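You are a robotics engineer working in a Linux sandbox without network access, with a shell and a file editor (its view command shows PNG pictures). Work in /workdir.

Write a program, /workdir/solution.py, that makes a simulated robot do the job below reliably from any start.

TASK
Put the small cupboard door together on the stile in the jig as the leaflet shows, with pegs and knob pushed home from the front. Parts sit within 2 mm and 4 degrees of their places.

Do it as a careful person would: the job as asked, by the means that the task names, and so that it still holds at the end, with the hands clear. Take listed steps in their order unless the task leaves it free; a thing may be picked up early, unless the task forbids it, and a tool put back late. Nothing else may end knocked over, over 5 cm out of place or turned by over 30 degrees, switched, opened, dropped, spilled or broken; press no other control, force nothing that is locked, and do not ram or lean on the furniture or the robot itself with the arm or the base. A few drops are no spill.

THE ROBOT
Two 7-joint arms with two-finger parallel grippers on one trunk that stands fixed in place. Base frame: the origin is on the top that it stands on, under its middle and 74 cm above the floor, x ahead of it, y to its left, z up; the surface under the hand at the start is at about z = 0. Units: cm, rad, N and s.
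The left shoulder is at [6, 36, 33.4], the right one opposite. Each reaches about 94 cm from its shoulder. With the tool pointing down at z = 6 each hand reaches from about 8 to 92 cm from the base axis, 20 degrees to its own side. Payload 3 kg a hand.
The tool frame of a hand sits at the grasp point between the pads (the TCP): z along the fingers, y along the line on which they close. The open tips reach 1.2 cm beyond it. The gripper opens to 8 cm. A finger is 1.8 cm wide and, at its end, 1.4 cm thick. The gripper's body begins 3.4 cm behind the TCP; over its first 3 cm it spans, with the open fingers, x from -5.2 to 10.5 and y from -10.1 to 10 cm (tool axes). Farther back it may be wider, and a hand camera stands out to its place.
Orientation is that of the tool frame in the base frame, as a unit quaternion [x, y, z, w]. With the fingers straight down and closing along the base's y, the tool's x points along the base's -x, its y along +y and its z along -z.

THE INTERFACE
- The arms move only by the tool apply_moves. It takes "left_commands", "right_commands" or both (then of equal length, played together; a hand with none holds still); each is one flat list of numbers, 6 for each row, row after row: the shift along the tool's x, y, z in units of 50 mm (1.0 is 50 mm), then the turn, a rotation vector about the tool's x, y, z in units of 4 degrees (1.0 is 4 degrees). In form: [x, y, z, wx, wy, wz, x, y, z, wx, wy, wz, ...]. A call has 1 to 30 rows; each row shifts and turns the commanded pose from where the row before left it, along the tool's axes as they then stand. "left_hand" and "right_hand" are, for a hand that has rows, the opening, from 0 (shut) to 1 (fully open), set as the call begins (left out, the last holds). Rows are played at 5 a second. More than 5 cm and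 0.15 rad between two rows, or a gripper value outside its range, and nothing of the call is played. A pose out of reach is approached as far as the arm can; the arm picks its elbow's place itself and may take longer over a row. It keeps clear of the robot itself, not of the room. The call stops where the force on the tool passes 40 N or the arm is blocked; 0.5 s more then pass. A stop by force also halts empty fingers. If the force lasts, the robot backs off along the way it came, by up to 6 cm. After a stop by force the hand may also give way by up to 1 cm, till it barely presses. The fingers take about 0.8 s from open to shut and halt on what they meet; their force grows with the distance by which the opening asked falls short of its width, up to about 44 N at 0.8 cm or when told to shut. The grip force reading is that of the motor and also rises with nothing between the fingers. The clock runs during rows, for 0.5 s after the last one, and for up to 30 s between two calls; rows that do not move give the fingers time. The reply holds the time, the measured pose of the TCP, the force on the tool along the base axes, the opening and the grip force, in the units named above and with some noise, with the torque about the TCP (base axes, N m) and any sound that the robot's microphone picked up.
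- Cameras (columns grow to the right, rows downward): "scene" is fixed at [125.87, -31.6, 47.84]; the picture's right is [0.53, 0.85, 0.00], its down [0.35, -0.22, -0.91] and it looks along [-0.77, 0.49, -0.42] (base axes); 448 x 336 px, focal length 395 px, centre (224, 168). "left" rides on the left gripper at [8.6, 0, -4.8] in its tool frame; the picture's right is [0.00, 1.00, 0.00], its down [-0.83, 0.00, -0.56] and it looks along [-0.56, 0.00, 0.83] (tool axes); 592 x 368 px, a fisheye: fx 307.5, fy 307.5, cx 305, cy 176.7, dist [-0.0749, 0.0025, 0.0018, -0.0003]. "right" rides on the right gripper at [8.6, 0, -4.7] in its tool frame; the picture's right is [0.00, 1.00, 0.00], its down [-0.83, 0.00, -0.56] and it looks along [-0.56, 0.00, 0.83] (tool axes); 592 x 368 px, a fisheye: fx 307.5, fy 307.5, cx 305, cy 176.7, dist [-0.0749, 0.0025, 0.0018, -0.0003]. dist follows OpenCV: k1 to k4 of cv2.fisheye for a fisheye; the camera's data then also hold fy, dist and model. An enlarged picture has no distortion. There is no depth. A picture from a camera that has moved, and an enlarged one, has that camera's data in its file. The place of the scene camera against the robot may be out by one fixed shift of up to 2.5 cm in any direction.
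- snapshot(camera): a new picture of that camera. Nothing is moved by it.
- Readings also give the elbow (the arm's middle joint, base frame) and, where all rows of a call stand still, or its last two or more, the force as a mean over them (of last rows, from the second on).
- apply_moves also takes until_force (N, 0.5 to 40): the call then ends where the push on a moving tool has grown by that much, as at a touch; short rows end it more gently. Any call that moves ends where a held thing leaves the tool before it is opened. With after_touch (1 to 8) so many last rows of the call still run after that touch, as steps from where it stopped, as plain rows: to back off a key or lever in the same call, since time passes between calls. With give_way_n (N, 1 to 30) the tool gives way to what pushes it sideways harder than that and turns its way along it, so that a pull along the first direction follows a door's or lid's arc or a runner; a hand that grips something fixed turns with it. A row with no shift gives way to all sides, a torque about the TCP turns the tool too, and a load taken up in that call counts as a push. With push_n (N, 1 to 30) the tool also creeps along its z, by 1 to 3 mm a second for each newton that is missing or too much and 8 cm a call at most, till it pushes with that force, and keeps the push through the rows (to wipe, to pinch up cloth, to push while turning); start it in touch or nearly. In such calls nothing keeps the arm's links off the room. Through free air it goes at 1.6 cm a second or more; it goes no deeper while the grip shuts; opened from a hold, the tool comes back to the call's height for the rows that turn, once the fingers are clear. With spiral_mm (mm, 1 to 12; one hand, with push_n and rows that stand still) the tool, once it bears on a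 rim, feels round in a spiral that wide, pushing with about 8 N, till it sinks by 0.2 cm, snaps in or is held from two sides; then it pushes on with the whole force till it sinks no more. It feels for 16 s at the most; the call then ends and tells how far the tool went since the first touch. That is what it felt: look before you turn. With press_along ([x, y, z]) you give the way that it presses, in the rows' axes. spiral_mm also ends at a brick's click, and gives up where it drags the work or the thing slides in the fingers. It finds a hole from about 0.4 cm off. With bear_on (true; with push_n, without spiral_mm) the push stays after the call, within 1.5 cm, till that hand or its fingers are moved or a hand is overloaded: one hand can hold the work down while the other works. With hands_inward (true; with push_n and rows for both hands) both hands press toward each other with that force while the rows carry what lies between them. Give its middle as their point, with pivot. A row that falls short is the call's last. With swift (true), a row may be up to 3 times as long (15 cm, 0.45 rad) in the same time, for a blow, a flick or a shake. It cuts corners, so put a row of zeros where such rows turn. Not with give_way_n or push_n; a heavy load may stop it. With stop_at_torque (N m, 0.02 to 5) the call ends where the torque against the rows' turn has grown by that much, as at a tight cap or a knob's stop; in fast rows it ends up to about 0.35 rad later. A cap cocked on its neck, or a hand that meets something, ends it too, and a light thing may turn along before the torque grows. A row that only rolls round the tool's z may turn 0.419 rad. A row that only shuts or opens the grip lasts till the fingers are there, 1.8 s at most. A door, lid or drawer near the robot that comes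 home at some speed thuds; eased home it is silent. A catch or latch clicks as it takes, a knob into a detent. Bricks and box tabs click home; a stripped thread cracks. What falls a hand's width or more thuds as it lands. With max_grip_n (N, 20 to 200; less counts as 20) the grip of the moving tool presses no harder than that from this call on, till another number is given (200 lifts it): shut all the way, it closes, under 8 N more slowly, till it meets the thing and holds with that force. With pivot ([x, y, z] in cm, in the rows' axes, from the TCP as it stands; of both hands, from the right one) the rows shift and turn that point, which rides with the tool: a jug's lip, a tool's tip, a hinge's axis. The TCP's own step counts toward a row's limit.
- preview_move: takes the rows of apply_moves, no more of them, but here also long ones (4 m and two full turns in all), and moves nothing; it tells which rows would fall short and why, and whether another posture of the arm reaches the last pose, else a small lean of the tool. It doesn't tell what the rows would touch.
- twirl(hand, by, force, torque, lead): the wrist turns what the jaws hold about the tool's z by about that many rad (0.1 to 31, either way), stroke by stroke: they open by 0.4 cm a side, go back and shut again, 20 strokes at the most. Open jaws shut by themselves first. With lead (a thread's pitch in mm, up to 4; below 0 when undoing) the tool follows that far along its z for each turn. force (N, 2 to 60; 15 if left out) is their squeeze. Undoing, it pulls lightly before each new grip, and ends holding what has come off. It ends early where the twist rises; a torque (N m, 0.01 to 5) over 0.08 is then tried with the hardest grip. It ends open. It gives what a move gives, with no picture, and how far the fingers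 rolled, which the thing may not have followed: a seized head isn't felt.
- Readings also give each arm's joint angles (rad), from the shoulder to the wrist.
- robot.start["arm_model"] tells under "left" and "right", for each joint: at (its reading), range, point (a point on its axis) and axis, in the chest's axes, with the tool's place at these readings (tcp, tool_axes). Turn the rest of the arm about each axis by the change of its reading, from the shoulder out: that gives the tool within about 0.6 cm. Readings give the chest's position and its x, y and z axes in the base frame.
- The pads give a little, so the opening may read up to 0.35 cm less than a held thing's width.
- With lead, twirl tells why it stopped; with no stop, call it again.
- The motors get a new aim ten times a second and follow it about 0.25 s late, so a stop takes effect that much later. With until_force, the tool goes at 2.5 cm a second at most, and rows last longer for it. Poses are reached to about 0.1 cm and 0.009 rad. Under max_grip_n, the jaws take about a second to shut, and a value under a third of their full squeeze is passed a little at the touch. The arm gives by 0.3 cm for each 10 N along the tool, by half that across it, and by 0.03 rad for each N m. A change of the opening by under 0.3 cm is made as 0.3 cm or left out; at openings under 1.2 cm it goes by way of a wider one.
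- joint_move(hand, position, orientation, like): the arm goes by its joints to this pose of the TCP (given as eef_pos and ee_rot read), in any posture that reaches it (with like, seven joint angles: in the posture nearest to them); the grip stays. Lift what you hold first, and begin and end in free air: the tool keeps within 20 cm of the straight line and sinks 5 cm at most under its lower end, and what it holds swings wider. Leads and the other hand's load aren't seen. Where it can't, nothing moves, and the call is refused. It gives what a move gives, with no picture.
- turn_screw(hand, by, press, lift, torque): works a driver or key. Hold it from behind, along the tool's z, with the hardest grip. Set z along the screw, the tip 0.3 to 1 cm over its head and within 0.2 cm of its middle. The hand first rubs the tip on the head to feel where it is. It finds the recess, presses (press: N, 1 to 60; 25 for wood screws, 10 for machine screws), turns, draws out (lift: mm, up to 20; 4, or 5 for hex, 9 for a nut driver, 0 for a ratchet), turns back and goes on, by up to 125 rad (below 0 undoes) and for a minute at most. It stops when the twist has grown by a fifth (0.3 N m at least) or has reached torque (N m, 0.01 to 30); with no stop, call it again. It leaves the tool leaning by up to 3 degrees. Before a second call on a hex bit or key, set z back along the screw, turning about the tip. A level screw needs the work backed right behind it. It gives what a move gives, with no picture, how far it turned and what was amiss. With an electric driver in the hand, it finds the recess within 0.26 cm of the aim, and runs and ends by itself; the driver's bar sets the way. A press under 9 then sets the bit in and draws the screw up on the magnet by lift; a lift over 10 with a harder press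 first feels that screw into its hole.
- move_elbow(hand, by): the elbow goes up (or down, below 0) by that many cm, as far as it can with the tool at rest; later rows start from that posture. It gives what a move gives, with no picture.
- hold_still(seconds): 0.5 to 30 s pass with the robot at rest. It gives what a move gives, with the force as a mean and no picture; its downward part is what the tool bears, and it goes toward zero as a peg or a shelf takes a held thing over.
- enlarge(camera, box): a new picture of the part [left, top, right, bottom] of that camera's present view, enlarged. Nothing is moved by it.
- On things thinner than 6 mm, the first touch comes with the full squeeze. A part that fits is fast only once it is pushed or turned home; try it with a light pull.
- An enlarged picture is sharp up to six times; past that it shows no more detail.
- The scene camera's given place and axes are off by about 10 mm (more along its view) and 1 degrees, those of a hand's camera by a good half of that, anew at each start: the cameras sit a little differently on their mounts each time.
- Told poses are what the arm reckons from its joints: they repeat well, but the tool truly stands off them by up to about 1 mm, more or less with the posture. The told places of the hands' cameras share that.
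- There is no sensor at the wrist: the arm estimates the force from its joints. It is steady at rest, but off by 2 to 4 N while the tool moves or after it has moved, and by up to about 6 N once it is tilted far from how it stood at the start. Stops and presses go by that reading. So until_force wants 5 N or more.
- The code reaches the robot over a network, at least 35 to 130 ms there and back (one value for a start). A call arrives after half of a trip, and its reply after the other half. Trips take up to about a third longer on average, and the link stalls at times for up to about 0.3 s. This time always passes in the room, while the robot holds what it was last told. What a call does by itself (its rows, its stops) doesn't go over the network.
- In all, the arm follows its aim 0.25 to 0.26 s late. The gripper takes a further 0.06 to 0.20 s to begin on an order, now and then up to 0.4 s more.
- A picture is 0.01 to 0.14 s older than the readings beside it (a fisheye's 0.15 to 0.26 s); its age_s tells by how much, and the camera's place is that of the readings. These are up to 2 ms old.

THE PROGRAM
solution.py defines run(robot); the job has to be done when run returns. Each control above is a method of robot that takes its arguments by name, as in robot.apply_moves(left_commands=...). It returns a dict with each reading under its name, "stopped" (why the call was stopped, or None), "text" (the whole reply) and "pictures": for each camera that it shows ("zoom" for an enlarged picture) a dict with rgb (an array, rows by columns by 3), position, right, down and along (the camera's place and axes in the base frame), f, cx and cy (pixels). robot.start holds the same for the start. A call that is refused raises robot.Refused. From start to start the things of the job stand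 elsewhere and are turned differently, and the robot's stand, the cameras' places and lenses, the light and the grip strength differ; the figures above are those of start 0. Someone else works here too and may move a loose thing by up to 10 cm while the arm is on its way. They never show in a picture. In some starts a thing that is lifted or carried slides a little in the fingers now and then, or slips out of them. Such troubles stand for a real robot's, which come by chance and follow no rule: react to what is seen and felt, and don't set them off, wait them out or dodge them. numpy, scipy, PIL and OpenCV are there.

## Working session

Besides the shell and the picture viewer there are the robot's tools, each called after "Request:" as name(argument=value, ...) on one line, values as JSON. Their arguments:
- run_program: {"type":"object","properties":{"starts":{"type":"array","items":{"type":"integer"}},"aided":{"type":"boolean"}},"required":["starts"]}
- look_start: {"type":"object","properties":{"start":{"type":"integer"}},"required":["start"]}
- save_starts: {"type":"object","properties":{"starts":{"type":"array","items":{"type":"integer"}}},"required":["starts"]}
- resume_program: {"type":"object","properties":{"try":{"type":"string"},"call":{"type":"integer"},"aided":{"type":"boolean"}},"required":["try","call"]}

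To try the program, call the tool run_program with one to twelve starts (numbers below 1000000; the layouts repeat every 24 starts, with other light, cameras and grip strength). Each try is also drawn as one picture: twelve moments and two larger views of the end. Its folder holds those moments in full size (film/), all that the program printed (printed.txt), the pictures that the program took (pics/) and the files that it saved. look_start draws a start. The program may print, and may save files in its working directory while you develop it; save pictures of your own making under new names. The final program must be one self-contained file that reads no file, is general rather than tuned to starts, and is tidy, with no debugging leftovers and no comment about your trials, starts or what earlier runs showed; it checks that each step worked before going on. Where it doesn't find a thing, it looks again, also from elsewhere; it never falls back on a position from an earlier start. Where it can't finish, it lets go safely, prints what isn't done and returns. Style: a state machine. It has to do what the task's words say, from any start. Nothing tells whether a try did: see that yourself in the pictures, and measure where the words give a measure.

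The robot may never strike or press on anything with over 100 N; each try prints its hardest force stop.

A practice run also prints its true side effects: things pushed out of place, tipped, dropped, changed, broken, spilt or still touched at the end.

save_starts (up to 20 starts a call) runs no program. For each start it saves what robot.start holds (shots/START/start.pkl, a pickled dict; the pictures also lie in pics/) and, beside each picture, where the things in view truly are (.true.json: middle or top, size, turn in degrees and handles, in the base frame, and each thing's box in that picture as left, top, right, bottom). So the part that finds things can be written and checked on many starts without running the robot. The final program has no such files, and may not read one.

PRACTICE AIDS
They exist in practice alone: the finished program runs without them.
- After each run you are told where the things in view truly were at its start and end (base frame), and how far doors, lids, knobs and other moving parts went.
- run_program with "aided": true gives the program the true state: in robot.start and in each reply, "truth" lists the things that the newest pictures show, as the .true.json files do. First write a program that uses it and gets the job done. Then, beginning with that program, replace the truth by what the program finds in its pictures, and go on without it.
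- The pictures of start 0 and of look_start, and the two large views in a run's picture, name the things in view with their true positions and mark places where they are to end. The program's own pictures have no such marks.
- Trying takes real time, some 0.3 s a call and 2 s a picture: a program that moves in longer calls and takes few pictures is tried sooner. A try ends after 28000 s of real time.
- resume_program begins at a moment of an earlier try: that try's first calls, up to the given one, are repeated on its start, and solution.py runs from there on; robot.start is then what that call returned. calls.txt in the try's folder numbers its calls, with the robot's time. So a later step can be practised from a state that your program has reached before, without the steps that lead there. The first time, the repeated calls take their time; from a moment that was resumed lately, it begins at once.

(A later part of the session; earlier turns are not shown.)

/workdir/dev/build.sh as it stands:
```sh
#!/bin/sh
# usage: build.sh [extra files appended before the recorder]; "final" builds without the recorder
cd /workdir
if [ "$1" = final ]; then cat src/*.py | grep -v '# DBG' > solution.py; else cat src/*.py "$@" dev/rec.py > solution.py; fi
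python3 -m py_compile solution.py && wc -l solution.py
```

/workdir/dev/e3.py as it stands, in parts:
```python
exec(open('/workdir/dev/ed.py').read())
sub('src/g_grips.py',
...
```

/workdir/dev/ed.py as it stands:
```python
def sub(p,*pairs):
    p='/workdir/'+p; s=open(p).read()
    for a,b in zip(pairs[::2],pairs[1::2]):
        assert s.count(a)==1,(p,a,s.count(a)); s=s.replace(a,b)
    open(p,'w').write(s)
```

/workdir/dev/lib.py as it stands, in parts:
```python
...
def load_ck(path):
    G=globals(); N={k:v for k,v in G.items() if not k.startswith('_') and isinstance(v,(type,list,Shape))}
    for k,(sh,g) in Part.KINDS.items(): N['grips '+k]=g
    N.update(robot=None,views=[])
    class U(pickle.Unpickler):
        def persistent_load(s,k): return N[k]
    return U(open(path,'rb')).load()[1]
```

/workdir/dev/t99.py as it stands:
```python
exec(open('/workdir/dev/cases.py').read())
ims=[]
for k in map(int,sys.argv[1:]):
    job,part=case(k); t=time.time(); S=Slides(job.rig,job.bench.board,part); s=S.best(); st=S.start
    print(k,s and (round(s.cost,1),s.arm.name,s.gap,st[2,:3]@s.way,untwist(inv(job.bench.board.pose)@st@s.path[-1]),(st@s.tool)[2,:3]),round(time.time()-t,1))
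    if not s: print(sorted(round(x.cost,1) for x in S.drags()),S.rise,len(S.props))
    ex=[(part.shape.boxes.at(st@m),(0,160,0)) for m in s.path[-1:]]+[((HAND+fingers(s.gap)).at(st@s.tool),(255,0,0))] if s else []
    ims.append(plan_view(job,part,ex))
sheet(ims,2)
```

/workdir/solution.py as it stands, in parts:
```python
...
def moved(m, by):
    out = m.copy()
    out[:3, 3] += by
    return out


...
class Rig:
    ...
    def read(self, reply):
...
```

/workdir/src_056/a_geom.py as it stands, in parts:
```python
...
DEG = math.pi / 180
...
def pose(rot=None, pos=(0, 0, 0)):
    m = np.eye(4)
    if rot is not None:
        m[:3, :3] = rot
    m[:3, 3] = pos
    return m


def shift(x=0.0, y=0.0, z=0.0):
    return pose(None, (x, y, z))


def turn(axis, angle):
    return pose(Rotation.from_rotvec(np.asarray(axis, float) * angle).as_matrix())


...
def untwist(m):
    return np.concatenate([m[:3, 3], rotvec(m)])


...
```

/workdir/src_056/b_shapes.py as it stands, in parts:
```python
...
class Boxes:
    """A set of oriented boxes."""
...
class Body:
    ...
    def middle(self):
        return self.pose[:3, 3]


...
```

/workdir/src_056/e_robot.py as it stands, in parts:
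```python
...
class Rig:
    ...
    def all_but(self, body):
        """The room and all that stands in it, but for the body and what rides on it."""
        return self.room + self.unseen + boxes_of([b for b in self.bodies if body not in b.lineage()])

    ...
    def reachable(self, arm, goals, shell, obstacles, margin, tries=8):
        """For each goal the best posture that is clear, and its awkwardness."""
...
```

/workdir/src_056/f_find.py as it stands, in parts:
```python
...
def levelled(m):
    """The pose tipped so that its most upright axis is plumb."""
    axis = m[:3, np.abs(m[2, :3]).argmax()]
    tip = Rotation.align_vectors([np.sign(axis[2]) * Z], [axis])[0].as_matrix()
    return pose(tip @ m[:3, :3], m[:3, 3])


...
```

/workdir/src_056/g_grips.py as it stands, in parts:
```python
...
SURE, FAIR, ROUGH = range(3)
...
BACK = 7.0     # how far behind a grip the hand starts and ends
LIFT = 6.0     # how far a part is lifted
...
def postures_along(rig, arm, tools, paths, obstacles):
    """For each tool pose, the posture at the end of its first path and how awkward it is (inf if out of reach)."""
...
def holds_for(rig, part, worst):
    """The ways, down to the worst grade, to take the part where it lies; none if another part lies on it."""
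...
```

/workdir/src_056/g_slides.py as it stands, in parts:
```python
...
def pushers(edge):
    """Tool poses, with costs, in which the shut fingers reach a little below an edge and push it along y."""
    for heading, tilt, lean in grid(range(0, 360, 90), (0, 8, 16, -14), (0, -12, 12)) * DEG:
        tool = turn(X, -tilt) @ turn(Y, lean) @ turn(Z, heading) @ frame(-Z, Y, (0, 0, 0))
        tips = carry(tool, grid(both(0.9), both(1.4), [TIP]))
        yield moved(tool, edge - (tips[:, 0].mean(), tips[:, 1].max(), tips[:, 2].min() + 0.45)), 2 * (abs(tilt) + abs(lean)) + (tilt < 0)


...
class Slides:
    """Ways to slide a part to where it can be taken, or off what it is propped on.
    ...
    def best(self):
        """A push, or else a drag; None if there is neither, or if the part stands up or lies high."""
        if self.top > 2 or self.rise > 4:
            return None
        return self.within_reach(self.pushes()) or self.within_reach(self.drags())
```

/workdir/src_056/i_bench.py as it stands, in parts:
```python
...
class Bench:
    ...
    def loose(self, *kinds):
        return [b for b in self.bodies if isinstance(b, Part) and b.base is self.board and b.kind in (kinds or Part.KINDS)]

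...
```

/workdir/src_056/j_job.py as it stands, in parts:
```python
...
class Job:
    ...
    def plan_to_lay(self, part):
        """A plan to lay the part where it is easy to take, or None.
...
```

Request:
resume_program(try="048_start1057", call=261, aided=true)

```text
start 1057: the program ran to its end; ended at 482 s after 53 calls; force stops 0; side effects: none; picture: runs/058_start1057/film.png
truly, at the start (base frame, cm): knob stile middle [54.8, 8.1, 3.0], turned 135.0 degrees; end rail middle [50.6, -21.2, 2.4], turned -52.0 degrees; middle rail middle [55.6, -27.2, 2.4], turned -109.0 degrees; end rail middle [74.3, -14.1, 2.4], turned -46.0 degrees; cherry door panel middle [26.5, 15.2, 6.5], turned 135.0 degrees; cherry door panel middle [21.2, 9.9, 6.5], turned 135.0 degrees; walnut peg middle [41.8, 21.3, 3.2], turned 135.0 degrees; walnut peg middle [38.6, 24.5, 3.2], turned 135.0 degrees; walnut peg middle [35.5, 27.7, 3.2], turned 135.0 degrees; walnut peg middle [32.3, 30.9, 3.2], turned 135.0 degrees; walnut door knob middle [32.7, 21.4, 3.2], turned 135.0 degrees; hinge stile middle [43.5, -3.2, 6.0], turned 135.0 degrees; door board middle [47.0, 0.3, 3.6], turned 135.0 degrees
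truly, at the end (base frame, cm): knob stile middle [54.8, 8.1, 3.0], turned 135.0 degrees; end rail middle [50.6, -10.3, 12.1], turned 135.0 degrees; middle rail middle [43.5, -3.2, 12.1], turned -45.0 degrees; end rail middle [36.4, 3.9, 12.1], turned -45.0 degrees; cherry door panel middle [47.0, -6.8, 12.1], turned 135.0 degrees; cherry door panel middle [39.9, 0.3, 12.1], turned -45.0 degrees; walnut peg middle [41.8, 21.3, 3.2], turned 136.0 degrees; walnut peg middle [38.6, 24.5, 3.2], turned 136.0 degrees; walnut peg middle [35.4, 27.7, 3.2], turned 136.0 degrees; walnut peg middle [32.3, 30.9, 3.2], turned 136.0 degrees; walnut door knob middle [32.7, 21.4, 3.2], turned 135.0 degrees; hinge stile middle [43.5, -3.2, 6.0], turned 135.0 degrees; door board middle [47.0, 0.3, 3.6], turned 135.0 degrees; cupboard door leaflet middle [23.2, -26.5, 13.3], turned 130.0 degrees
real 115 cpu 22
```

```bash
cd /workdir; grep -v 'seek\|find\|align\|track\|aim?' runs/058_*/log.txt | cut -c1-210 | head -40
```

```text
[262 t0] ===== panel right 0.8 False x [-0.864 -0.092  0.495] z [-0.412  0.694 -0.59 ] at [17.123  5.925  8.289]
[273 t421] shut 1.18 0.95 [ 0.1  0.5 -0.6] 39.7
[275 t423] --- HAND_OVER
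[288 t441] shut 1.22 1.3 [-1.4 -0.1  1.6] 39.2
[298 t458] helper [-13.677  13.738   4.203]
[301 t458] measure panel 0.85 door 0.88 hand [ 0.118 -0.04  -0.067  0.002 -0.009 -0.   ] 0
[305 t463] measure panel 0.81 door 0.78 hand [ 0.06  -0.018  0.013 -0.001 -0.003  0.001] 3
[307 t468] pushed 10 left 9.927 [ 1.198  1.345 -0.703] [-0.005  0.005 -0.   ]
[309 t477] pushed 10 left -0.053 [-0.213  1.485  0.5  ] [-0.006  0.026  0.   ]
[312 t477] measure panel 0.9 door 0.91 hand [ 0.092 -0.028 -0.052 -0.01  -0.006 -0.003] 0
[312 t477] entered -0.04 0.03 0.013
```

```bash
cd /workdir; rm -rf src_058; cp -r src src_058; dev/build.sh final; python3 - <<'E'
import ast,collections,builtins,re
src=open('solution.py').read(); t=ast.parse(src)
names=collections.Counter(n.id for n in ast.walk(t) if isinstance(n,ast.Name) and isinstance(n.ctx,ast.Load))
attrs=collections.Counter(n.attr for n in ast.walk(t) if isinstance(n,ast.Attribute) and isinstance(n.ctx,ast.Load))
stored={n.id for n in ast.walk(t) if isinstance(n,ast.Name) and isinstance(n.ctx,ast.Store)}
defs={n.name for n in ast.walk(t) if isinstance(n,(ast.FunctionDef,ast.ClassDef))}
args={a.arg for n in ast.walk(t) if isinstance(n,ast.arguments) for a in n.args+n.kwonlyargs+[x for x in (n.vararg,n.kwarg) if x]}
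imps={(a.asname or a.name).split('.')[0] for n in ast.walk(t) if isinstance(n,(ast.Import,ast.ImportFrom)) for a in n.names}
exc={n.name for n in ast.walk(t) if isinstance(n,ast.ExceptHandler) and n.name}
print('undefined',[n for n in names if n not in stored|defs|args|imps|exc and not hasattr(builtins,n)])
print('unused defs',[d for d in defs if not names[d] and not attrs[d] and not d.startswith('__')])
print('unused names',[d for d in stored|imps if not names[d] and not attrs[d] and d!='_'])
print('unused attrs',[n.attr for n in ast.walk(t) if isinstance(n,ast.Attribute) and isinstance(n.ctx,ast.Store) and not attrs[n.attr]])
for f in ast.walk(t):
    if isinstance(f,ast.FunctionDef):
        ld={n.id for n in ast.walk(f) if isinstance(n,ast.Name) and isinstance(n.ctx,ast.Load)}
        st={n.id for n in ast.walk(f) if isinstance(n,ast.Name) and isinstance(n.ctx,ast.Store)}|{a.arg for a in f.args.args}
        u=st-ld-{'_','self'}
        if u: print('local unused',f.name,u)
print('long',[(i+1,len(l)) for i,l in enumerate(src.split('\n')) if len(l)>125])
print(re.findall(r'.*(?:DBG|log\(|open\(|pickle|truth|print\(|trial |start \d).*',src))
E
tail -5 solution.py
```

```text
2953 solution.py
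undefined []
unused defs ['give_up', 'take', 'check', 'press', 'verify', 'hand_over', 'finish', 'recover']
unused names []
unused attrs []
long [(1708, 138)]
['        logs = np.log(soft + 12)', '    images = [cv2.GaussianBlur(np.log(v.light + 12) + np.minimum(v.warmth, 0.08), (0, 0), v.f / 200) for v in views]', '            doubt = np.log(0.2 + 0.8 * cv2.dilate(wood, np.ones((2, 2))))', '    profiles = np.log(view.pick(view.light, pixels[2:-2, seen]) + 8)', '    return float(np.clip(math.log(step / 0.11) / 0.6, -1, 1))', '        print(f"Not done: {\', \'.join(undone)} ({self.trouble})" if undone else "The door is together.")']
        return State.END


def run(robot):
    Job(robot).run()
```

```bash
cd /workdir; python3 - <<'E'
exec(open('dev/ed.py').read())
sub('src/g_slides.py',
"""        yield moved(tool, edge - (tips[:, 0].mean(), tips[:, 1].max(), tips[:, 2].min() + 0.45)), 2 * (abs(tilt) + abs(lean)) + (tilt < 0)
""","""        touch = tips[:, 0].mean(), tips[:, 1].max(), tips[:, 2].min() + 0.45
        yield moved(tool, edge - touch), 2 * (abs(tilt) + abs(lean)) + (tilt < 0)
""")
E
dev/build.sh final; cp solution.py dev/solution_059.py; OMP_NUM_THREADS=1 timeout 100 python3 dev/t99.py 6
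```

```text
2954 solution.py
6 (np.float64(2.3), 'right', 0, np.float64(0.0007259084975016751), array([17.718, -2.887,  2.05 ,  1.019,  1.466,  1.466]), array([ 0.001,  0.204, -0.979])) 3.4
```

Request:
run_program(starts=[112,113,114,115,116,117,118,119,120,121,122,123])

```text
start 112: the program ran to its end; ended at 1080 s after 672 calls; force stops 0; side effects: none; picture: runs/059_start112/film.png
truly, at the start (base frame, cm): knob stile middle [54.8, 15.2, 3.0], turned 135.0 degrees; end rail middle [49.0, -14.5, 2.4], turned 74.0 degrees; middle rail middle [78.1, -10.6, 8.3], turned 158.0 degrees; end rail middle [62.7, -18.5, 2.4], turned 131.0 degrees; cherry door panel middle [26.5, 22.3, 6.5], turned 135.0 degrees; cherry door panel middle [21.2, 17.0, 6.5], turned 135.0 degrees; walnut peg middle [41.8, 28.4, 3.2], turned 135.0 degrees; walnut peg middle [38.7, 31.6, 3.2], turned 135.0 degrees; walnut peg middle [35.5, 34.7, 3.2], turned 135.0 degrees; walnut peg middle [32.3, 37.9, 3.2], turned 135.0 degrees; walnut door knob middle [32.7, 28.5, 3.2], turned 135.0 degrees; hinge stile middle [43.5, 3.9, 6.0], turned 135.0 degrees; door board middle [47.0, 7.4, 3.6], turned 135.0 degrees
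truly, at the end (base frame, cm): knob stile middle [43.5, 3.9, 18.2], turned 135.0 degrees; end rail middle [36.4, 10.9, 12.1], turned -45.0 degrees; middle rail middle [43.5, 3.9, 12.1], turned 135.0 degrees; end rail middle [50.5, -3.2, 12.1], turned 135.0 degrees; cherry door panel middle [47.0, 0.3, 12.1], turned 135.0 degrees; cherry door panel middle [39.9, 7.4, 12.1], turned 135.0 degrees; walnut peg middle [51.1, -2.7, 17.9], turned 134.0 degrees; walnut peg middle [51.0, -2.7, 6.3], turned 135.0 degrees; walnut peg middle [36.9, 11.4, 6.3], turned 134.0 degrees; walnut peg middle [37.0, 11.4, 17.9], turned 138.0 degrees; walnut door knob middle [44.4, 4.8, 17.8], turned 134.0 degrees
The door is together.

start 113: the program ran to its end; ended at 1404 s after 772 calls; force stops 2, the hardest at 40 N; side effects: none; picture: runs/059_start113/film.png
truly, at the start (base frame, cm): knob stile middle [54.8, 8.1, 3.0], turned 135.0 degrees; end rail middle [41.3, -26.4, 5.0], turned 83.0 degrees; middle rail middle [63.3, 7.6, 2.4], turned 48.0 degrees; end rail middle [37.6, -17.9, 1.0], turned -130.0 degrees; cherry door panel middle [26.5, 15.2, 6.5], turned 135.0 degrees; cherry door panel middle [21.2, 9.9, 6.5], turned 135.0 degrees; walnut peg middle [41.8, 21.3, 3.2], turned 135.0 degrees; walnut peg middle [38.6, 24.5, 3.2], turned 135.0 degrees; walnut peg middle [35.5, 27.7, 3.2], turned 135.0 degrees; walnut peg middle [32.3, 30.9, 3.2], turned 135.0 degrees; walnut door knob middle [32.7, 21.4, 3.2], turned 135.0 degrees; hinge stile middle [43.5, -3.2, 6.0], turned 135.0 degrees; door board middle [47.0, 0.4, 3.6], turned 135.0 degrees; cupboard door leaflet middle [19.7, -19.8, 13.3], turned 134.0 degrees
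truly, at the end (base frame, cm): knob stile middle [43.5, -3.2, 18.2], turned 135.0 degrees; end rail middle [50.6, -10.2, 12.1], turned 135.0 degrees; middle rail middle [43.5, -3.2, 12.1], turned 135.0 degrees; end rail middle [36.5, 3.9, 12.1], turned -45.0 degrees; cherry door panel middle [47.1, -6.7, 12.1], turned 135.0 degrees; cherry door panel middle [40.0, 0.4, 12.1], turned 135.0 degrees; walnut peg middle [51.1, -9.8, 6.3], turned 136.0 degrees; walnut peg middle [37.0, 4.4, 6.3], turned 136.0 degrees; walnut peg middle [51.1, -9.8, 17.9], turned 136.0 degrees; walnut peg middle [36.9, 4.4, 17.9], turned 138.0 degrees; walnut door knob middle [44.4, -2.2, 17.9], turned 136.0 degrees
The door is together.

start 114: the program ran to its end; ended at 993 s after 636 calls; force stops 0; side effects: none; picture: runs/059_start114/film.png
truly, at the start (base frame, cm): knob stile middle [58.3, 11.7, 3.0], turned 135.0 degrees; end rail middle [63.5, 1.0, 2.4], turned 42.0 degrees; middle rail middle [68.7, -24.1, 2.4], turned 123.0 degrees; end rail middle [64.5, 13.1, 2.4], turned -125.0 degrees; cherry door panel middle [30.1, 18.7, 6.5], turned 135.0 degrees; cherry door panel middle [24.8, 13.4, 6.5], turned 135.0 degrees; walnut peg middle [45.4, 24.8, 3.2], turned 135.0 degrees; walnut peg middle [42.2, 28.0, 3.2], turned 135.0 degrees; walnut peg middle [39.0, 31.2, 3.2], turned 135.0 degrees; walnut peg middle [35.8, 34.4, 3.2], turned 135.0 degrees; walnut door knob middle [36.2, 24.9, 3.2], turned 135.0 degrees; hinge stile middle [47.0, 0.3, 6.0], turned 135.0 degrees; door board middle [50.6, 3.9, 3.6], turned 135.0 degrees
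truly, at the end (base frame, cm): knob stile middle [47.1, 0.3, 18.2], turned 135.0 degrees; end rail middle [40.0, 7.4, 12.1], turned -45.0 degrees; middle rail middle [47.0, 0.3, 12.1], turned 135.0 degrees; end rail middle [54.1, -6.7, 12.1], turned 135.0 degrees; cherry door panel middle [43.5, 3.9, 12.1], turned 135.0 degrees; cherry door panel middle [50.6, -3.2, 12.1], turned 135.0 degrees; walnut peg middle [40.5, 7.9, 6.3], turned 136.0 degrees; walnut peg middle [54.6, -6.2, 17.9], turned 136.0 degrees; walnut peg middle [54.6, -6.3, 6.3], turned 136.0 degrees; walnut peg middle [40.5, 7.9, 17.9], turned 136.0 degrees; walnut door knob middle [48.0, 1.3, 17.8], turned 138.0 degrees
The door is together.

start 115: the program ran to its end; ended at 961 s after 623 calls; force stops 0; side effects: none; picture: runs/059_start115/film.png
truly, at the start (base frame, cm): knob stile middle [54.8, 8.1, 3.0], turned 135.0 degrees; end rail middle [63.8, -12.0, 2.4], turned -52.0 degrees; middle rail middle [76.9, -14.6, 2.4], turned -16.0 degrees; end rail middle [62.1, -26.8, 2.4], turned 149.0 degrees; cherry door panel middle [26.5, 15.2, 6.5], turned 135.0 degrees; cherry door panel middle [21.2, 9.9, 6.5], turned 135.0 degrees; walnut peg middle [41.8, 21.3, 3.2], turned 135.0 degrees; walnut peg middle [38.6, 24.5, 3.2], turned 135.0 degrees; walnut peg middle [35.5, 27.7, 3.2], turned 135.0 degrees; walnut peg middle [32.3, 30.9, 3.2], turned 135.0 degrees; walnut door knob middle [32.7, 21.4, 3.2], turned 135.0 degrees; hinge stile middle [43.5, -3.2, 6.0], turned 135.0 degrees; door board middle [47.0, 0.3, 3.6], turned 135.0 degrees
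truly, at the end (base frame, cm): knob stile middle [43.4, -3.2, 18.2], turned 135.0 degrees; end rail middle [36.4, 3.9, 12.1], turned -45.0 degrees; middle rail middle [43.4, -3.2, 12.1], turned -45.0 degrees; end rail middle [50.5, -10.2, 12.1], turned 135.0 degrees; cherry door panel middle [46.9, -6.7, 12.1], turned 135.0 degrees; cherry door panel middle [39.9, 0.4, 12.1], turned 135.0 degrees; walnut peg middle [51.0, -9.8, 6.3], turned 136.0 degrees; walnut peg middle [51.0, -9.8, 17.9], turned 138.0 degrees; walnut peg middle [36.9, 4.4, 6.3], turned 136.0 degrees; walnut peg middle [36.8, 4.4, 17.9], turned 138.0 degrees; walnut door knob middle [44.3, -2.2, 17.8], turned 136.0 degrees
The door is together.

start 116: the program ran to its end; ended at 987 s after 629 calls; force stops 0; side effects: none; picture: runs/059_start116/film.png
truly, at the start (base frame, cm): knob stile middle [61.9, 29.3, 3.0], turned 135.0 degrees; end rail middle [66.7, -9.0, 2.4], turned -78.0 degrees; middle rail middle [68.1, 28.8, 2.4], turned 60.0 degrees; end rail middle [50.7, 10.0, 2.4], turned 59.0 degrees; cherry door panel middle [33.6, 36.4, 6.5], turned 135.0 degrees; cherry door panel middle [28.3, 31.1, 6.5], turned 135.0 degrees; walnut peg middle [48.9, 42.5, 3.2], turned 135.0 degrees; walnut peg middle [45.7, 45.7, 3.2], turned 135.0 degrees; walnut peg middle [42.5, 48.9, 3.2], turned 135.0 degrees; walnut peg middle [39.4, 52.1, 3.2], turned 135.0 degrees; walnut door knob middle [39.8, 42.6, 3.2], turned 135.0 degrees; hinge stile middle [50.6, 18.0, 6.0], turned 135.0 degrees; cupboard door leaflet middle [26.5, 7.9, 13.3], turned 137.0 degrees; door board middle [54.1, 21.6, 3.6], turned 135.0 degrees
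truly, at the end (base frame, cm): knob stile middle [50.7, 18.0, 18.2], turned 135.0 degrees; end rail middle [57.7, 10.9, 12.1], turned 135.0 degrees; middle rail middle [50.6, 18.0, 12.1], turned 135.0 degrees; end rail middle [43.6, 25.1, 12.1], turned -45.0 degrees; cherry door panel middle [54.2, 14.4, 12.1], turned 135.0 degrees; cherry door panel middle [47.1, 21.5, 12.1], turned 135.0 degrees; walnut peg middle [58.3, 11.4, 17.9], turned 136.0 degrees; walnut peg middle [44.0, 25.6, 6.3], turned 136.0 degrees; walnut peg middle [44.1, 25.6, 17.9], turned 135.0 degrees; walnut peg middle [58.2, 11.4, 6.3], turned 136.0 degrees; walnut door knob middle [51.6, 18.9, 17.9], turned 136.0 degrees; folded orange t-shirt middle [44.4, -51.8, 3.1], turned -44.0 degrees
The door is together.

start 117: the program ran to its end; ended at 1048 s after 640 calls; force stops 0; side effects: none; picture: runs/059_start117/film.png
truly, at the start (base frame, cm): knob stile middle [54.8, 15.2, 3.0], turned 135.0 degrees; end rail middle [66.0, -22.5, 8.3], turned 172.0 degrees; middle rail middle [45.6, -19.0, 1.6], turned 137.0 degrees; end rail middle [73.4, -9.1, 2.4], turned -39.0 degrees; cherry door panel middle [26.5, 22.3, 6.5], turned 135.0 degrees; cherry door panel middle [21.2, 17.0, 6.5], turned 135.0 degrees; walnut peg middle [41.8, 28.4, 3.2], turned 135.0 degrees; walnut peg middle [38.7, 31.6, 3.2], turned 135.0 degrees; walnut peg middle [35.5, 34.7, 3.2], turned 135.0 degrees; walnut peg middle [32.3, 37.9, 3.2], turned 135.0 degrees; walnut door knob middle [32.7, 28.5, 3.2], turned 135.0 degrees; hinge stile middle [43.5, 3.9, 6.0], turned 135.0 degrees; door board middle [47.0, 7.4, 3.6], turned 135.0 degrees; cupboard door leaflet middle [25.9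, -26.8, 13.3], turned 145.0 degrees
truly, at the end (base frame, cm): knob stile middle [43.5, 4.0, 18.2], turned 135.0 degrees; end rail middle [36.4, 11.0, 12.1], turned -45.0 degrees; middle rail middle [43.5, 3.9, 12.1], turned 135.0 degrees; end rail middle [50.6, -3.1, 12.1], turned 135.0 degrees; cherry door panel middle [47.0, 0.4, 12.1], turned 135.0 degrees; cherry door panel middle [39.9, 7.5, 12.1], turned 135.0 degrees; walnut peg middle [36.9, 11.5, 6.3], turned 136.0 degrees; walnut peg middle [51.1, -2.7, 6.3], turned 136.0 degrees; walnut peg middle [51.1, -2.6, 17.9], turned 136.0 degrees; walnut peg middle [36.9, 11.6, 17.9], turned 138.0 degrees; walnut door knob middle [44.4, 4.9, 17.8], turned 136.0 degrees
The door is together.

start 118: the program ran to its end; ended at 1060 s after 652 calls; force stops 0; side effects: none; picture: runs/059_start118/film.png
truly, at the start (base frame, cm): knob stile middle [54.8, 8.1, 3.0], turned 135.0 degrees; end rail middle [70.7, -25.2, 2.4], turned 49.0 degrees; middle rail middle [62.6, -7.1, 2.4], turned -84.0 degrees; end rail middle [59.9, 9.4, 2.4], turned -132.0 degrees; cherry door panel middle [26.5, 15.2, 6.5], turned 135.0 degrees; cherry door panel middle [21.2, 9.9, 6.5], turned 135.0 degrees; walnut peg middle [41.8, 21.3, 3.2], turned 135.0 degrees; walnut peg middle [38.6, 24.5, 3.2], turned 135.0 degrees; walnut peg middle [35.5, 27.7, 3.2], turned 135.0 degrees; walnut peg middle [32.3, 30.9, 3.2], turned 135.0 degrees; walnut door knob middle [32.7, 21.4, 3.2], turned 135.0 degrees; hinge stile middle [43.5, -3.2, 6.0], turned 135.0 degrees; door board middle [47.0, 0.4, 3.6], turned 135.0 degrees; cupboard door leaflet middle [23.1, -22.3, 13.3], turned 144.0 degrees
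truly, at the end (base frame, cm): knob stile middle [43.6, -3.2, 18.2], turned 135.0 degrees; end rail middle [50.6, -10.3, 12.1], turned 135.0 degrees; middle rail middle [43.6, -3.2, 12.1], turned -45.0 degrees; end rail middle [36.5, 3.9, 12.1], turned -45.0 degrees; cherry door panel middle [47.1, -6.7, 12.1], turned 135.0 degrees; cherry door panel middle [40.0, 0.3, 12.1], turned 135.0 degrees; walnut peg middle [51.2, -9.8, 17.9], turned 136.0 degrees; walnut peg middle [36.9, 4.4, 6.3], turned 136.0 degrees; walnut peg middle [51.1, -9.8, 6.3], turned 136.0 degrees; walnut peg middle [37.1, 4.4, 17.9], turned 138.0 degrees; walnut door knob middle [44.6, -2.3, 17.8], turned 133.0 degrees
The door is together.

start 119: the program ran to its end; ended at 1082 s after 681 calls; force stops 0; side effects: none; picture: runs/059_start119/film.png
truly, at the start (base frame, cm): knob stile middle [54.8, 15.2, 3.0], turned 135.0 degrees; end rail middle [71.4, 1.6, 2.4], turned -118.0 degrees; middle rail middle [64.9, -16.4, 2.4], turned -147.0 degrees; end rail middle [57.3, -2.6, 2.4], turned -14.0 degrees; cherry door panel middle [26.5, 22.3, 6.5], turned 135.0 degrees; cherry door panel middle [21.2, 17.0, 6.5], turned 135.0 degrees; walnut peg middle [41.8, 28.4, 3.2], turned 135.0 degrees; walnut peg middle [38.6, 31.6, 3.2], turned 135.0 degrees; walnut peg middle [35.5, 34.8, 3.2], turned 135.0 degrees; walnut peg middle [32.3, 37.9, 3.2], turned 135.0 degrees; walnut door knob middle [32.7, 28.5, 3.2], turned 135.0 degrees; hinge stile middle [43.5, 3.9, 6.0], turned 135.0 degrees; door board middle [47.0, 7.4, 3.6], turned 135.0 degrees; cupboard door leaflet middle [24.6, -20.0, 13.3], turned 130.0 degrees
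truly, at the end (base frame, cm): knob stile middle [43.6, 3.9, 18.2], turned 135.0 degrees; end rail middle [36.5, 11.0, 12.1], turned -45.0 degrees; middle rail middle [43.5, 3.9, 12.1], turned 135.0 degrees; end rail middle [50.6, -3.2, 12.1], turned 135.0 degrees; cherry door panel middle [47.0, 0.4, 12.1], turned -45.0 degrees; cherry door panel middle [40.0, 7.5, 12.1], turned 135.0 degrees; walnut peg middle [51.1, -2.7, 6.3], turned 136.0 degrees; walnut peg middle [36.9, 11.5, 6.3], turned 136.0 degrees; walnut peg middle [51.1, -2.7, 17.9], turned 136.0 degrees; walnut peg middle [37.0, 11.5, 17.9], turned 136.0 degrees; walnut door knob middle [44.5, 4.8, 17.8], turned 136.0 degrees
The door is together.

start 120: the program ran to its end; ended at 915 s after 224 calls; force stops 0; side effects: none; picture: runs/059_start120/film.png
truly, at the start (base frame, cm): knob stile middle [58.3, 11.7, 3.0], turned 135.0 degrees; end rail middle [83.5, -5.2, 2.4], turned -178.0 degrees; middle rail middle [78.7, -0.8, 8.3], turned -57.0 degrees; end rail middle [49.4, -10.2, 2.4], turned -151.0 degrees; cherry door panel middle [30.1, 18.7, 6.5], turned 135.0 degrees; cherry door panel middle [24.8, 13.4, 6.5], turned 135.0 degrees; walnut peg middle [45.4, 24.8, 3.2], turned 135.0 degrees; walnut peg middle [42.2, 28.0, 3.2], turned 135.0 degrees; walnut peg middle [39.0, 31.2, 3.2], turned 135.0 degrees; walnut peg middle [35.8, 34.4, 3.2], turned 135.0 degrees; walnut door knob middle [36.2, 24.9, 3.2], turned 135.0 degrees; hinge stile middle [47.0, 0.3, 6.0], turned 135.0 degrees; door board middle [50.6, 3.9, 3.6], turned 135.0 degrees; cupboard door leaflet middle [27.8, -17.7, 13.3], turned 127.0 degrees
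truly, at the end (base frame, cm): knob stile middle [58.3, 11.7, 3.0], turned 135.0 degrees; end rail middle [83.8, -4.9, 2.4], turned -178.0 degrees; middle rail middle [47.0, 0.4, 12.1], turned -45.0 degrees; end rail middle [54.1, -6.7, 12.1], turned 135.0 degrees; cherry door panel middle [30.1, 18.7, 6.5], turned 135.0 degrees; cherry door panel middle [24.8, 13.4, 6.5], turned 135.0 degrees; walnut peg middle [45.4, 24.9, 3.2], turned 135.0 degrees; walnut peg middle [42.2, 28.0, 3.2], turned 135.0 degrees; walnut peg middle [39.0, 31.2, 3.2], turned 135.0 degrees; walnut peg middle [35.8, 34.4, 3.2], turned 135.0 degrees; walnut door knob middle [36.2, 24.9, 3.2], turned 135.0 degrees
Not done: end rail, panel, panel, knob stile, peg, peg, peg, peg, knob (no hand can get at the rail)

start 121: the program ran to its end; ended at 963 s after 609 calls; force stops 0; side effects: none; picture: runs/059_start121/film.png
truly, at the start (base frame, cm): knob stile middle [54.8, 8.1, 3.0], turned 135.0 degrees; end rail middle [50.6, -21.2, 2.4], turned -52.0 degrees; middle rail middle [55.6, -27.2, 2.4], turned -109.0 degrees; end rail middle [74.3, -14.1, 2.4], turned -46.0 degrees; cherry door panel middle [26.5, 15.2, 6.5], turned 135.0 degrees; cherry door panel middle [21.2, 9.9, 6.5], turned 135.0 degrees; walnut peg middle [41.8, 21.3, 3.2], turned 135.0 degrees; walnut peg middle [38.6, 24.5, 3.2], turned 135.0 degrees; walnut peg middle [35.5, 27.7, 3.2], turned 135.0 degrees; walnut peg middle [32.3, 30.9, 3.2], turned 135.0 degrees; walnut door knob middle [32.7, 21.4, 3.2], turned 135.0 degrees; hinge stile middle [43.5, -3.2, 6.0], turned 135.0 degrees; door board middle [47.0, 0.3, 3.6], turned 135.0 degrees
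truly, at the end (base frame, cm): knob stile middle [43.5, -3.2, 18.2], turned 135.0 degrees; end rail middle [50.6, -10.3, 12.1], turned 135.0 degrees; middle rail middle [43.5, -3.2, 12.1], turned -45.0 degrees; end rail middle [36.4, 3.9, 12.1], turned -45.0 degrees; cherry door panel middle [47.0, -6.8, 12.1], turned 135.0 degrees; cherry door panel middle [39.9, 0.4, 12.1], turned 135.0 degrees; walnut peg middle [51.0, -9.8, 6.3], turned 136.0 degrees; walnut peg middle [36.9, 4.3, 6.3], turned 136.0 degrees; walnut peg middle [51.1, -9.8, 17.9], turned 136.0 degrees; walnut peg middle [36.9, 4.4, 17.9], turned 136.0 degrees; walnut door knob middle [44.4, -2.3, 17.8], turned 136.0 degrees
The door is together.

start 122: the program ran to its end; ended at 1067 s after 670 calls; force stops 0; side effects: none; picture: runs/059_start122/film.png
truly, at the start (base frame, cm): knob stile middle [61.9, 29.3, 3.0], turned 135.0 degrees; end rail middle [61.2, 2.6, 2.4], turned 135.0 degrees; middle rail middle [76.4, 7.7, 2.4], turned -134.0 degrees; end rail middle [63.5, 12.5, 2.4], turned 62.0 degrees; cherry door panel middle [33.6, 36.4, 6.5], turned 135.0 degrees; cherry door panel middle [28.3, 31.1, 6.5], turned 135.0 degrees; walnut peg middle [48.9, 42.5, 3.2], turned 135.0 degrees; walnut peg middle [45.7, 45.7, 3.2], turned 135.0 degrees; walnut peg middle [42.5, 48.9, 3.2], turned 135.0 degrees; walnut peg middle [39.4, 52.1, 3.2], turned 135.0 degrees; walnut door knob middle [39.8, 42.6, 3.2], turned 135.0 degrees; hinge stile middle [50.6, 18.0, 6.0], turned 135.0 degrees; cupboard door leaflet middle [27.4, 5.0, 13.3], turned 132.0 degrees; door board middle [54.1, 21.6, 3.6], turned 135.0 degrees
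truly, at the end (base frame, cm): knob stile middle [50.5, 18.1, 18.2], turned 135.0 degrees; end rail middle [57.6, 11.0, 12.1], turned 135.0 degrees; middle rail middle [50.5, 18.0, 12.1], turned 135.0 degrees; end rail middle [43.5, 25.1, 12.1], turned -45.0 degrees; cherry door panel middle [54.1, 14.5, 12.1], turned 135.0 degrees; cherry door panel middle [47.0, 21.6, 12.1], turned 135.0 degrees; walnut peg middle [58.1, 11.5, 17.9], turned 136.0 degrees; walnut peg middle [43.9, 25.6, 6.3], turned 136.0 degrees; walnut peg middle [58.1, 11.5, 6.3], turned 136.0 degrees; walnut peg middle [43.9, 25.6, 17.9], turned 138.0 degrees; walnut door knob middle [51.4, 19.0, 17.8], turned 139.0 degrees; folded orange t-shirt middle [44.4, -51.8, 3.1], turned -44.0 degrees
The door is together.

start 123: the program ran to its end; ended at 1103 s after 688 calls; force stops 0; side effects: none; picture: runs/059_start123/film.png
truly, at the start (base frame, cm): knob stile middle [54.8, 15.2, 3.0], turned 135.0 degrees; end rail middle [41.2, -6.3, 2.4], turned -133.0 degrees; middle rail middle [64.3, -13.6, 8.3], turned 11.0 degrees; end rail middle [70.0, -12.0, 2.4], turned -35.0 degrees; cherry door panel middle [26.5, 22.3, 6.5], turned 135.0 degrees; cherry door panel middle [21.2, 17.0, 6.5], turned 135.0 degrees; walnut peg middle [41.8, 28.4, 3.2], turned 135.0 degrees; walnut peg middle [38.6, 31.6, 3.2], turned 135.0 degrees; walnut peg middle [35.5, 34.8, 3.2], turned 135.0 degrees; walnut peg middle [32.3, 37.9, 3.2], turned 135.0 degrees; walnut door knob middle [32.7, 28.5, 3.2], turned 135.0 degrees; hinge stile middle [43.5, 3.9, 6.0], turned 135.0 degrees; door board middle [47.0, 7.4, 3.6], turned 135.0 degrees
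truly, at the end (base frame, cm): knob stile middle [43.4, 3.9, 18.2], turned 135.0 degrees; end rail middle [36.4, 11.0, 12.1], turned -45.0 degrees; middle rail middle [43.5, 3.9, 12.1], turned -45.0 degrees; end rail middle [50.5, -3.2, 12.1], turned 135.0 degrees; cherry door panel middle [47.0, 0.4, 12.1], turned 135.0 degrees; cherry door panel middle [39.9, 7.5, 12.1], turned -45.0 degrees; walnut peg middle [36.9, 11.5, 6.3], turned 135.0 degrees; walnut peg middle [51.1, -2.7, 6.3], turned 134.0 degrees; walnut peg middle [51.0, -2.7, 17.9], turned 134.0 degrees; walnut peg middle [36.9, 11.5, 17.9], turned 134.0 degrees; walnut door knob middle [44.3, 4.8, 17.9], turned 134.0 degrees
The door is together.
```

```bash
cd /workdir; cut -c1-150 runs/059_start120/calls.txt | awk 'NR>28' | grep -n 'joint_move\|refus\|stop' | cut -c1-170 | head -90; ls runs | grep -E 'start(0|24|48|72|96|1008|1032|1056)$' | tr '\n' ' '
```

```text
4:32 83.0 s joint_move
7:35 90.5 s joint_move
9:37 94.7 s joint_move
12:40 98.5 s joint_move
13:41 101.6 s joint_move
16:44 107.3 s joint_move
19:47 112.9 s joint_move
22:50 119.5 s joint_move
24:52 124.0 s joint_move
29:57 164.9 s joint_move
30:58 166.8 s joint_move
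38:66 177.5 s joint_move
39:67 179.3 s joint_move
51:79 219.1 s joint_move
52:80 221.3 s joint_move
64:92 234.8 s joint_move
66:94 239.5 s joint_move
69:97 244.2 s joint_move
72:100 249.3 s joint_move
75:103 254.2 s joint_move
77:105 259.2 s joint_move
80:108 263.7 s joint_move
83:111 268.4 s joint_move
87:115 277.3 s joint_move
92:120 313.2 s joint_move
100:128 325.0 s joint_move
101:129 328.2 s joint_move
104:132 335.2 s joint_move
121:149 351.9 s joint_move
123:151 354.1 s joint_move
129:157 390.7 s joint_move
130:158 393.9 s joint_move
138:166 405.3 s joint_move
139:167 408.6 s joint_move
142:170 415.1 s joint_move
159:187 430.5 s joint_move
161:189 432.9 s joint_move
167:195 471.4 s joint_move
009_start0 019_start0 031_start0 033_start72 037_start24 038_start96 039_start1008 043_start1032 048_start1056 049_start1056 050_start1056 051_start1056 056_start1056 
```

View /workdir/runs/059_start120/film.png

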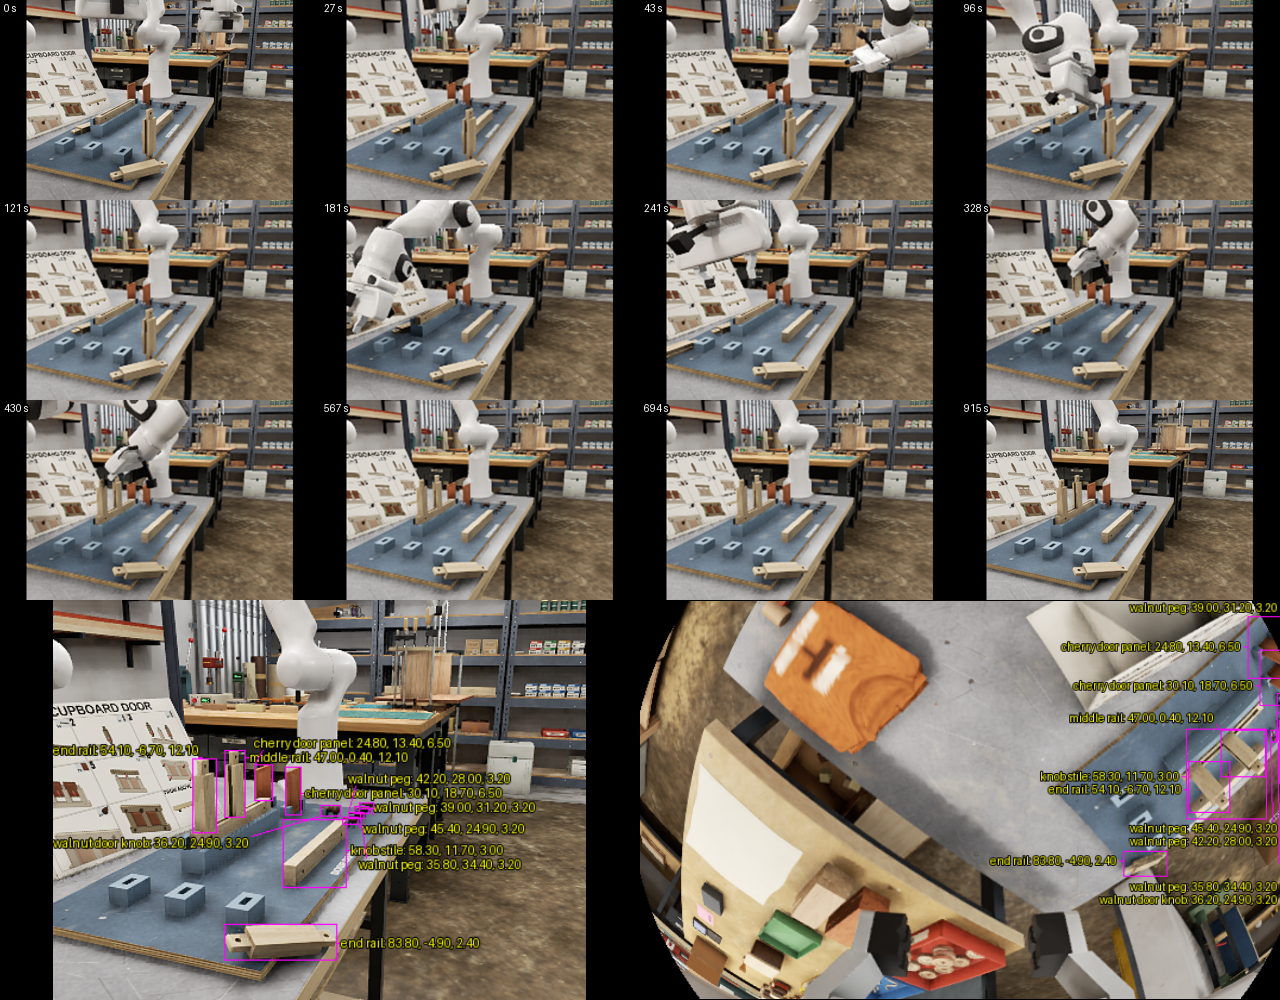

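```bash
cd /workdir; export OMP_NUM_THREADS=1; for r in 037_start24 038_start96 039_start1008 043_start1032; do echo $r; grep '=====\|found rail' runs/$r/log.txt | head -9 | cut -c1-170; done; cat > dev/t102.py <<'E'
exec(open('/workdir/dev/cases.py').read())
def far_case(xy=(83.8,-4.9),yaw=-178):
    job=load_ck('/workdir/runs/048_start1056/ck/0160.pkl'); b=job.bench
    part=[r for r in b.loose('rail') if r.middle[0]>78 and r.middle[2]<4]
    if not part:
        job=load_ck('/workdir/runs/048_start1056/ck/0079.pkl'); b=job.bench
        part=[r for r in b.loose('rail') if r.middle[0]>78 and r.middle[2]<4]
    part=part[0]
    for r in b.loose('rail'):
        if r is not part: b.bodies.remove(r)
    part.pose=shift(*xy,2.4)@turn(Z,(yaw-150)*DEG)@pose(levelled(part.pose)[:3,:3])
    return job,part
if __name__=='__main__':
    job,part=far_case(); rig,b=job.rig,job.bench
    print(part.pose,untwist(part.place),[a.chain.points[0] for a in rig.arms])
    h=holds_for(rig,part,FAIR); print(len(h),collections.Counter((x.width,x.sure) for x in h))
    picks=part.pose@np.array([x.tool for x in h])
    for arm in rig.arms:
        q,c=rig.reachable(arm,picks,Boxes(),rig.all_but(part),0.0,6); q2,c2=postures_along(rig,arm,picks,[-BACK*picks[:,:3,2],LIFT*Z],rig.all_but(part))
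        print(arm.name,np.isfinite(c).sum(),np.isfinite(c2).sum(), q[np.isfinite(c)][:,3].round(2)[:20])
    t=time.time(); print('lay',job.plan_to_lay(part),time.time()-t); s=Slides(rig,b.board,part).best(); print(s and (s.cost,s.gap,s.arm.name))
E
timeout 200 python3 dev/t102.py; python3 - <<'E'
import pickle,glob
for s in (0,1,2,3):
    st=pickle.load(open(f'/workdir/shots/{s}/start.pkl','rb')); print(s,st['chest position'])
E
head -c 600 runs/059_start120/calls.txt; ls runs/059_start120 runs/059_start120/pics | head -20
```

```text
037_start24
[30 t47] found rail [-9.108 10.834  2.44   1.327  1.     1.015]
[30 t47] found rail [-29.721 -16.912   2.408   0.764  -1.732  -1.732]
[30 t47] found rail [-23.204 -16.614   8.326  -0.001  -0.002   2.949]
[54 t120] ===== lay rail right 6.0 False x [0.259 0.966 0.   ] z [ 0.184 -0.049 -0.982] at [-33.518   0.068   3.523]
[76 t171] ===== lay rail right 0.5 True x [-0.259  0.966 -0.   ] z [-0. -0. -1.] at [-33.    6.    3.1]
038_start96
[30 t50] found rail [-29.697 -16.922   2.417   1.469   0.654   0.643]
[30 t50] found rail [-9.114 10.818  2.478  1.089 -1.403 -1.417]
[30 t50] found rail [-23.201 -16.607   8.339   0.003   0.003  -0.191]
[56 t125] ===== lay rail right 5.9 False x [0.259 0.966 0.   ] z [ 0.184 -0.049 -0.982] at [-33.518   0.068   3.523]
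[101 t222] found rail [-32.678 -18.048   2.734   0.718   1.617  -0.093]
[107 t238] ===== middle rail left 1.0 True x [-0.    -0.965  0.264] z [ 0.001 -0.264 -0.965] at [-0.007  5.049 15.938]
[148 t297] ===== end rail right 2.8 True x [ 0.    -0.711 -0.703] z [ 0.001  0.703 -0.711] at [-10.007   4.351  15.933]
039_start1008
[30 t47] found rail [-9.106 10.826  2.446  1.327  1.003  1.014]
[30 t47] found rail [-29.706 -16.916   2.397   1.472   0.652   0.645]
[30 t47] found rail [-23.18  -16.619   8.306  -0.003  -0.001   2.959]
[59 t132] ===== lay rail right 6.0 False x [0.259 0.966 0.   ] z [ 0.184 -0.049 -0.982] at [-33.518   0.068   3.523]
[81 t186] ===== lay rail right 0.5 True x [-0.259  0.966 -0.   ] z [ 0.  0. -1.] at [-33.    6.    3.1]
[101 t219] ===== middle rail right 0.9 True x [ 0.     0.966 -0.258] z [ 0.001 -0.258 -0.966] at [-0.023  4.991 15.93 ]
[138 t268] ===== end rail right 1.8 True x [ 0.001 -0.707 -0.708] z [ 0.001  0.708 -0.707] at [ 9.979  4.291 14.138]
[177 t328] ===== end rail right 2.7 True x [ 0.001 -0.707 -0.708] z [ 0.001  0.708 -0.707] at [-10.023   4.291  15.92 ]
[215 t382] ===== panel right 0.4 True x [-1.     0.    -0.001] z [ 0.001  0.001 -1.   ] at [-5.022  4.992 15.125]
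043_start1032
[30 t49] found rail [-9.106 10.819  2.474  1.328  0.996  1.022]
[30 t49] found rail [-29.718 -16.905   2.406   1.471   0.65    0.644]
[30 t49] found rail [-23.216 -16.615   8.318   0.003   0.002  -0.198]
[57 t128] ===== lay rail right 5.9 False x [0.259 0.966 0.   ] z [ 0.184 -0.049 -0.982] at [-33.518   0.068   3.523]
[81 t186] ===== lay rail right 0.5 True x [-0.259  0.966  0.   ] z [-0.  0. -1.] at [-33.    6.    3.1]
[101 t219] ===== middle rail right 1.0 True x [-0.001  0.965 -0.261] z [ 0.    -0.261 -0.965] at [-0.037  5.02  15.933]
[137 t270] ===== end rail right 2.8 True x [ 0.    -0.709 -0.705] z [-0.     0.705 -0.709] at [-10.036   4.315  15.935]
[176 t328] ===== end rail right 1.9 True x [ 0.    -0.709 -0.705] z [-0.     0.705 -0.709] at [ 9.964  4.321 14.134]
[215 t382] ===== panel right 0.4 True x [-1.    -0.001  0.   ] z [-0.    -0.003 -1.   ] at [-5.037  5.015 15.133]
[[-1.     0.    -0.031 83.8  ]
 [-0.031  0.     1.    -4.9  ]
 [ 0.     1.     0.     2.4  ]
 [ 0.     0.     0.     1.   ]] [-29.673 -17.303   2.441   1.477   0.641   0.636] [array([ 6.007, 35.999, 33.42 ]), array([  5.993, -36.001,  33.42 ])]
299 Counter({(3.2, False): 176, (3.2, True): 73, (2.0, False): 50})
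left 2 2 [0.77 0.8 ]
right 5 5 [0.88 0.86 0.79 0.78 0.78]
lay None 12.50630497932434
(np.float64(-4.80029516108618), 5, 'right')
0 [0.02, 0.0, 33.41]
1 [-0.01, 0.01, 33.4]
2 [-0.01, -0.02, 33.41]
3 [0.0, 0.0, 33.4]
1 2.7 s joint_move
2 4.0 s hold_still
3 4.0 s enlarge
4 8.9 s joint_move
5 10.1 s hold_still
6 10.2 s enlarge
7 13.5 s joint_move
8 14.8 s hold_still
9 14.8 s enlarge
10 17.2 s joint_move
11 18.5 s hold_still
12 18.5 s enlarge
13 21.4 s joint_move
14 22.6 s hold_still
15 25.3 s joint_move
16 26.5 s hold_still
17 26.6 s enlarge
18 30.5 s joint_move
19 31.8 s hold_still
20 31.8 s enlarge
21 37.6 s joint_move
22 38.9 s hold_still
23 38.9 s enlarge
24 41.7 s joint_move
25 43.0 s hold_still
26 43.0 s enlarge
27 45.7 s joint_move
28 47.0 s hold_still
29 47.0 s enlarge
30 47.1 s enlarge
31 77.1 s enlruns/059_start120:
calls.txt
film
film.png
pics
printed.txt
solution.py

runs/059_start120/pics:
000_left.json
000_left.png
000_right.json
000_right.png
000_scene.json
000_scene.png
003_zoom.json
003_zoom.png
007_zoom.json
007_zoom.png
011_zoom.json
```

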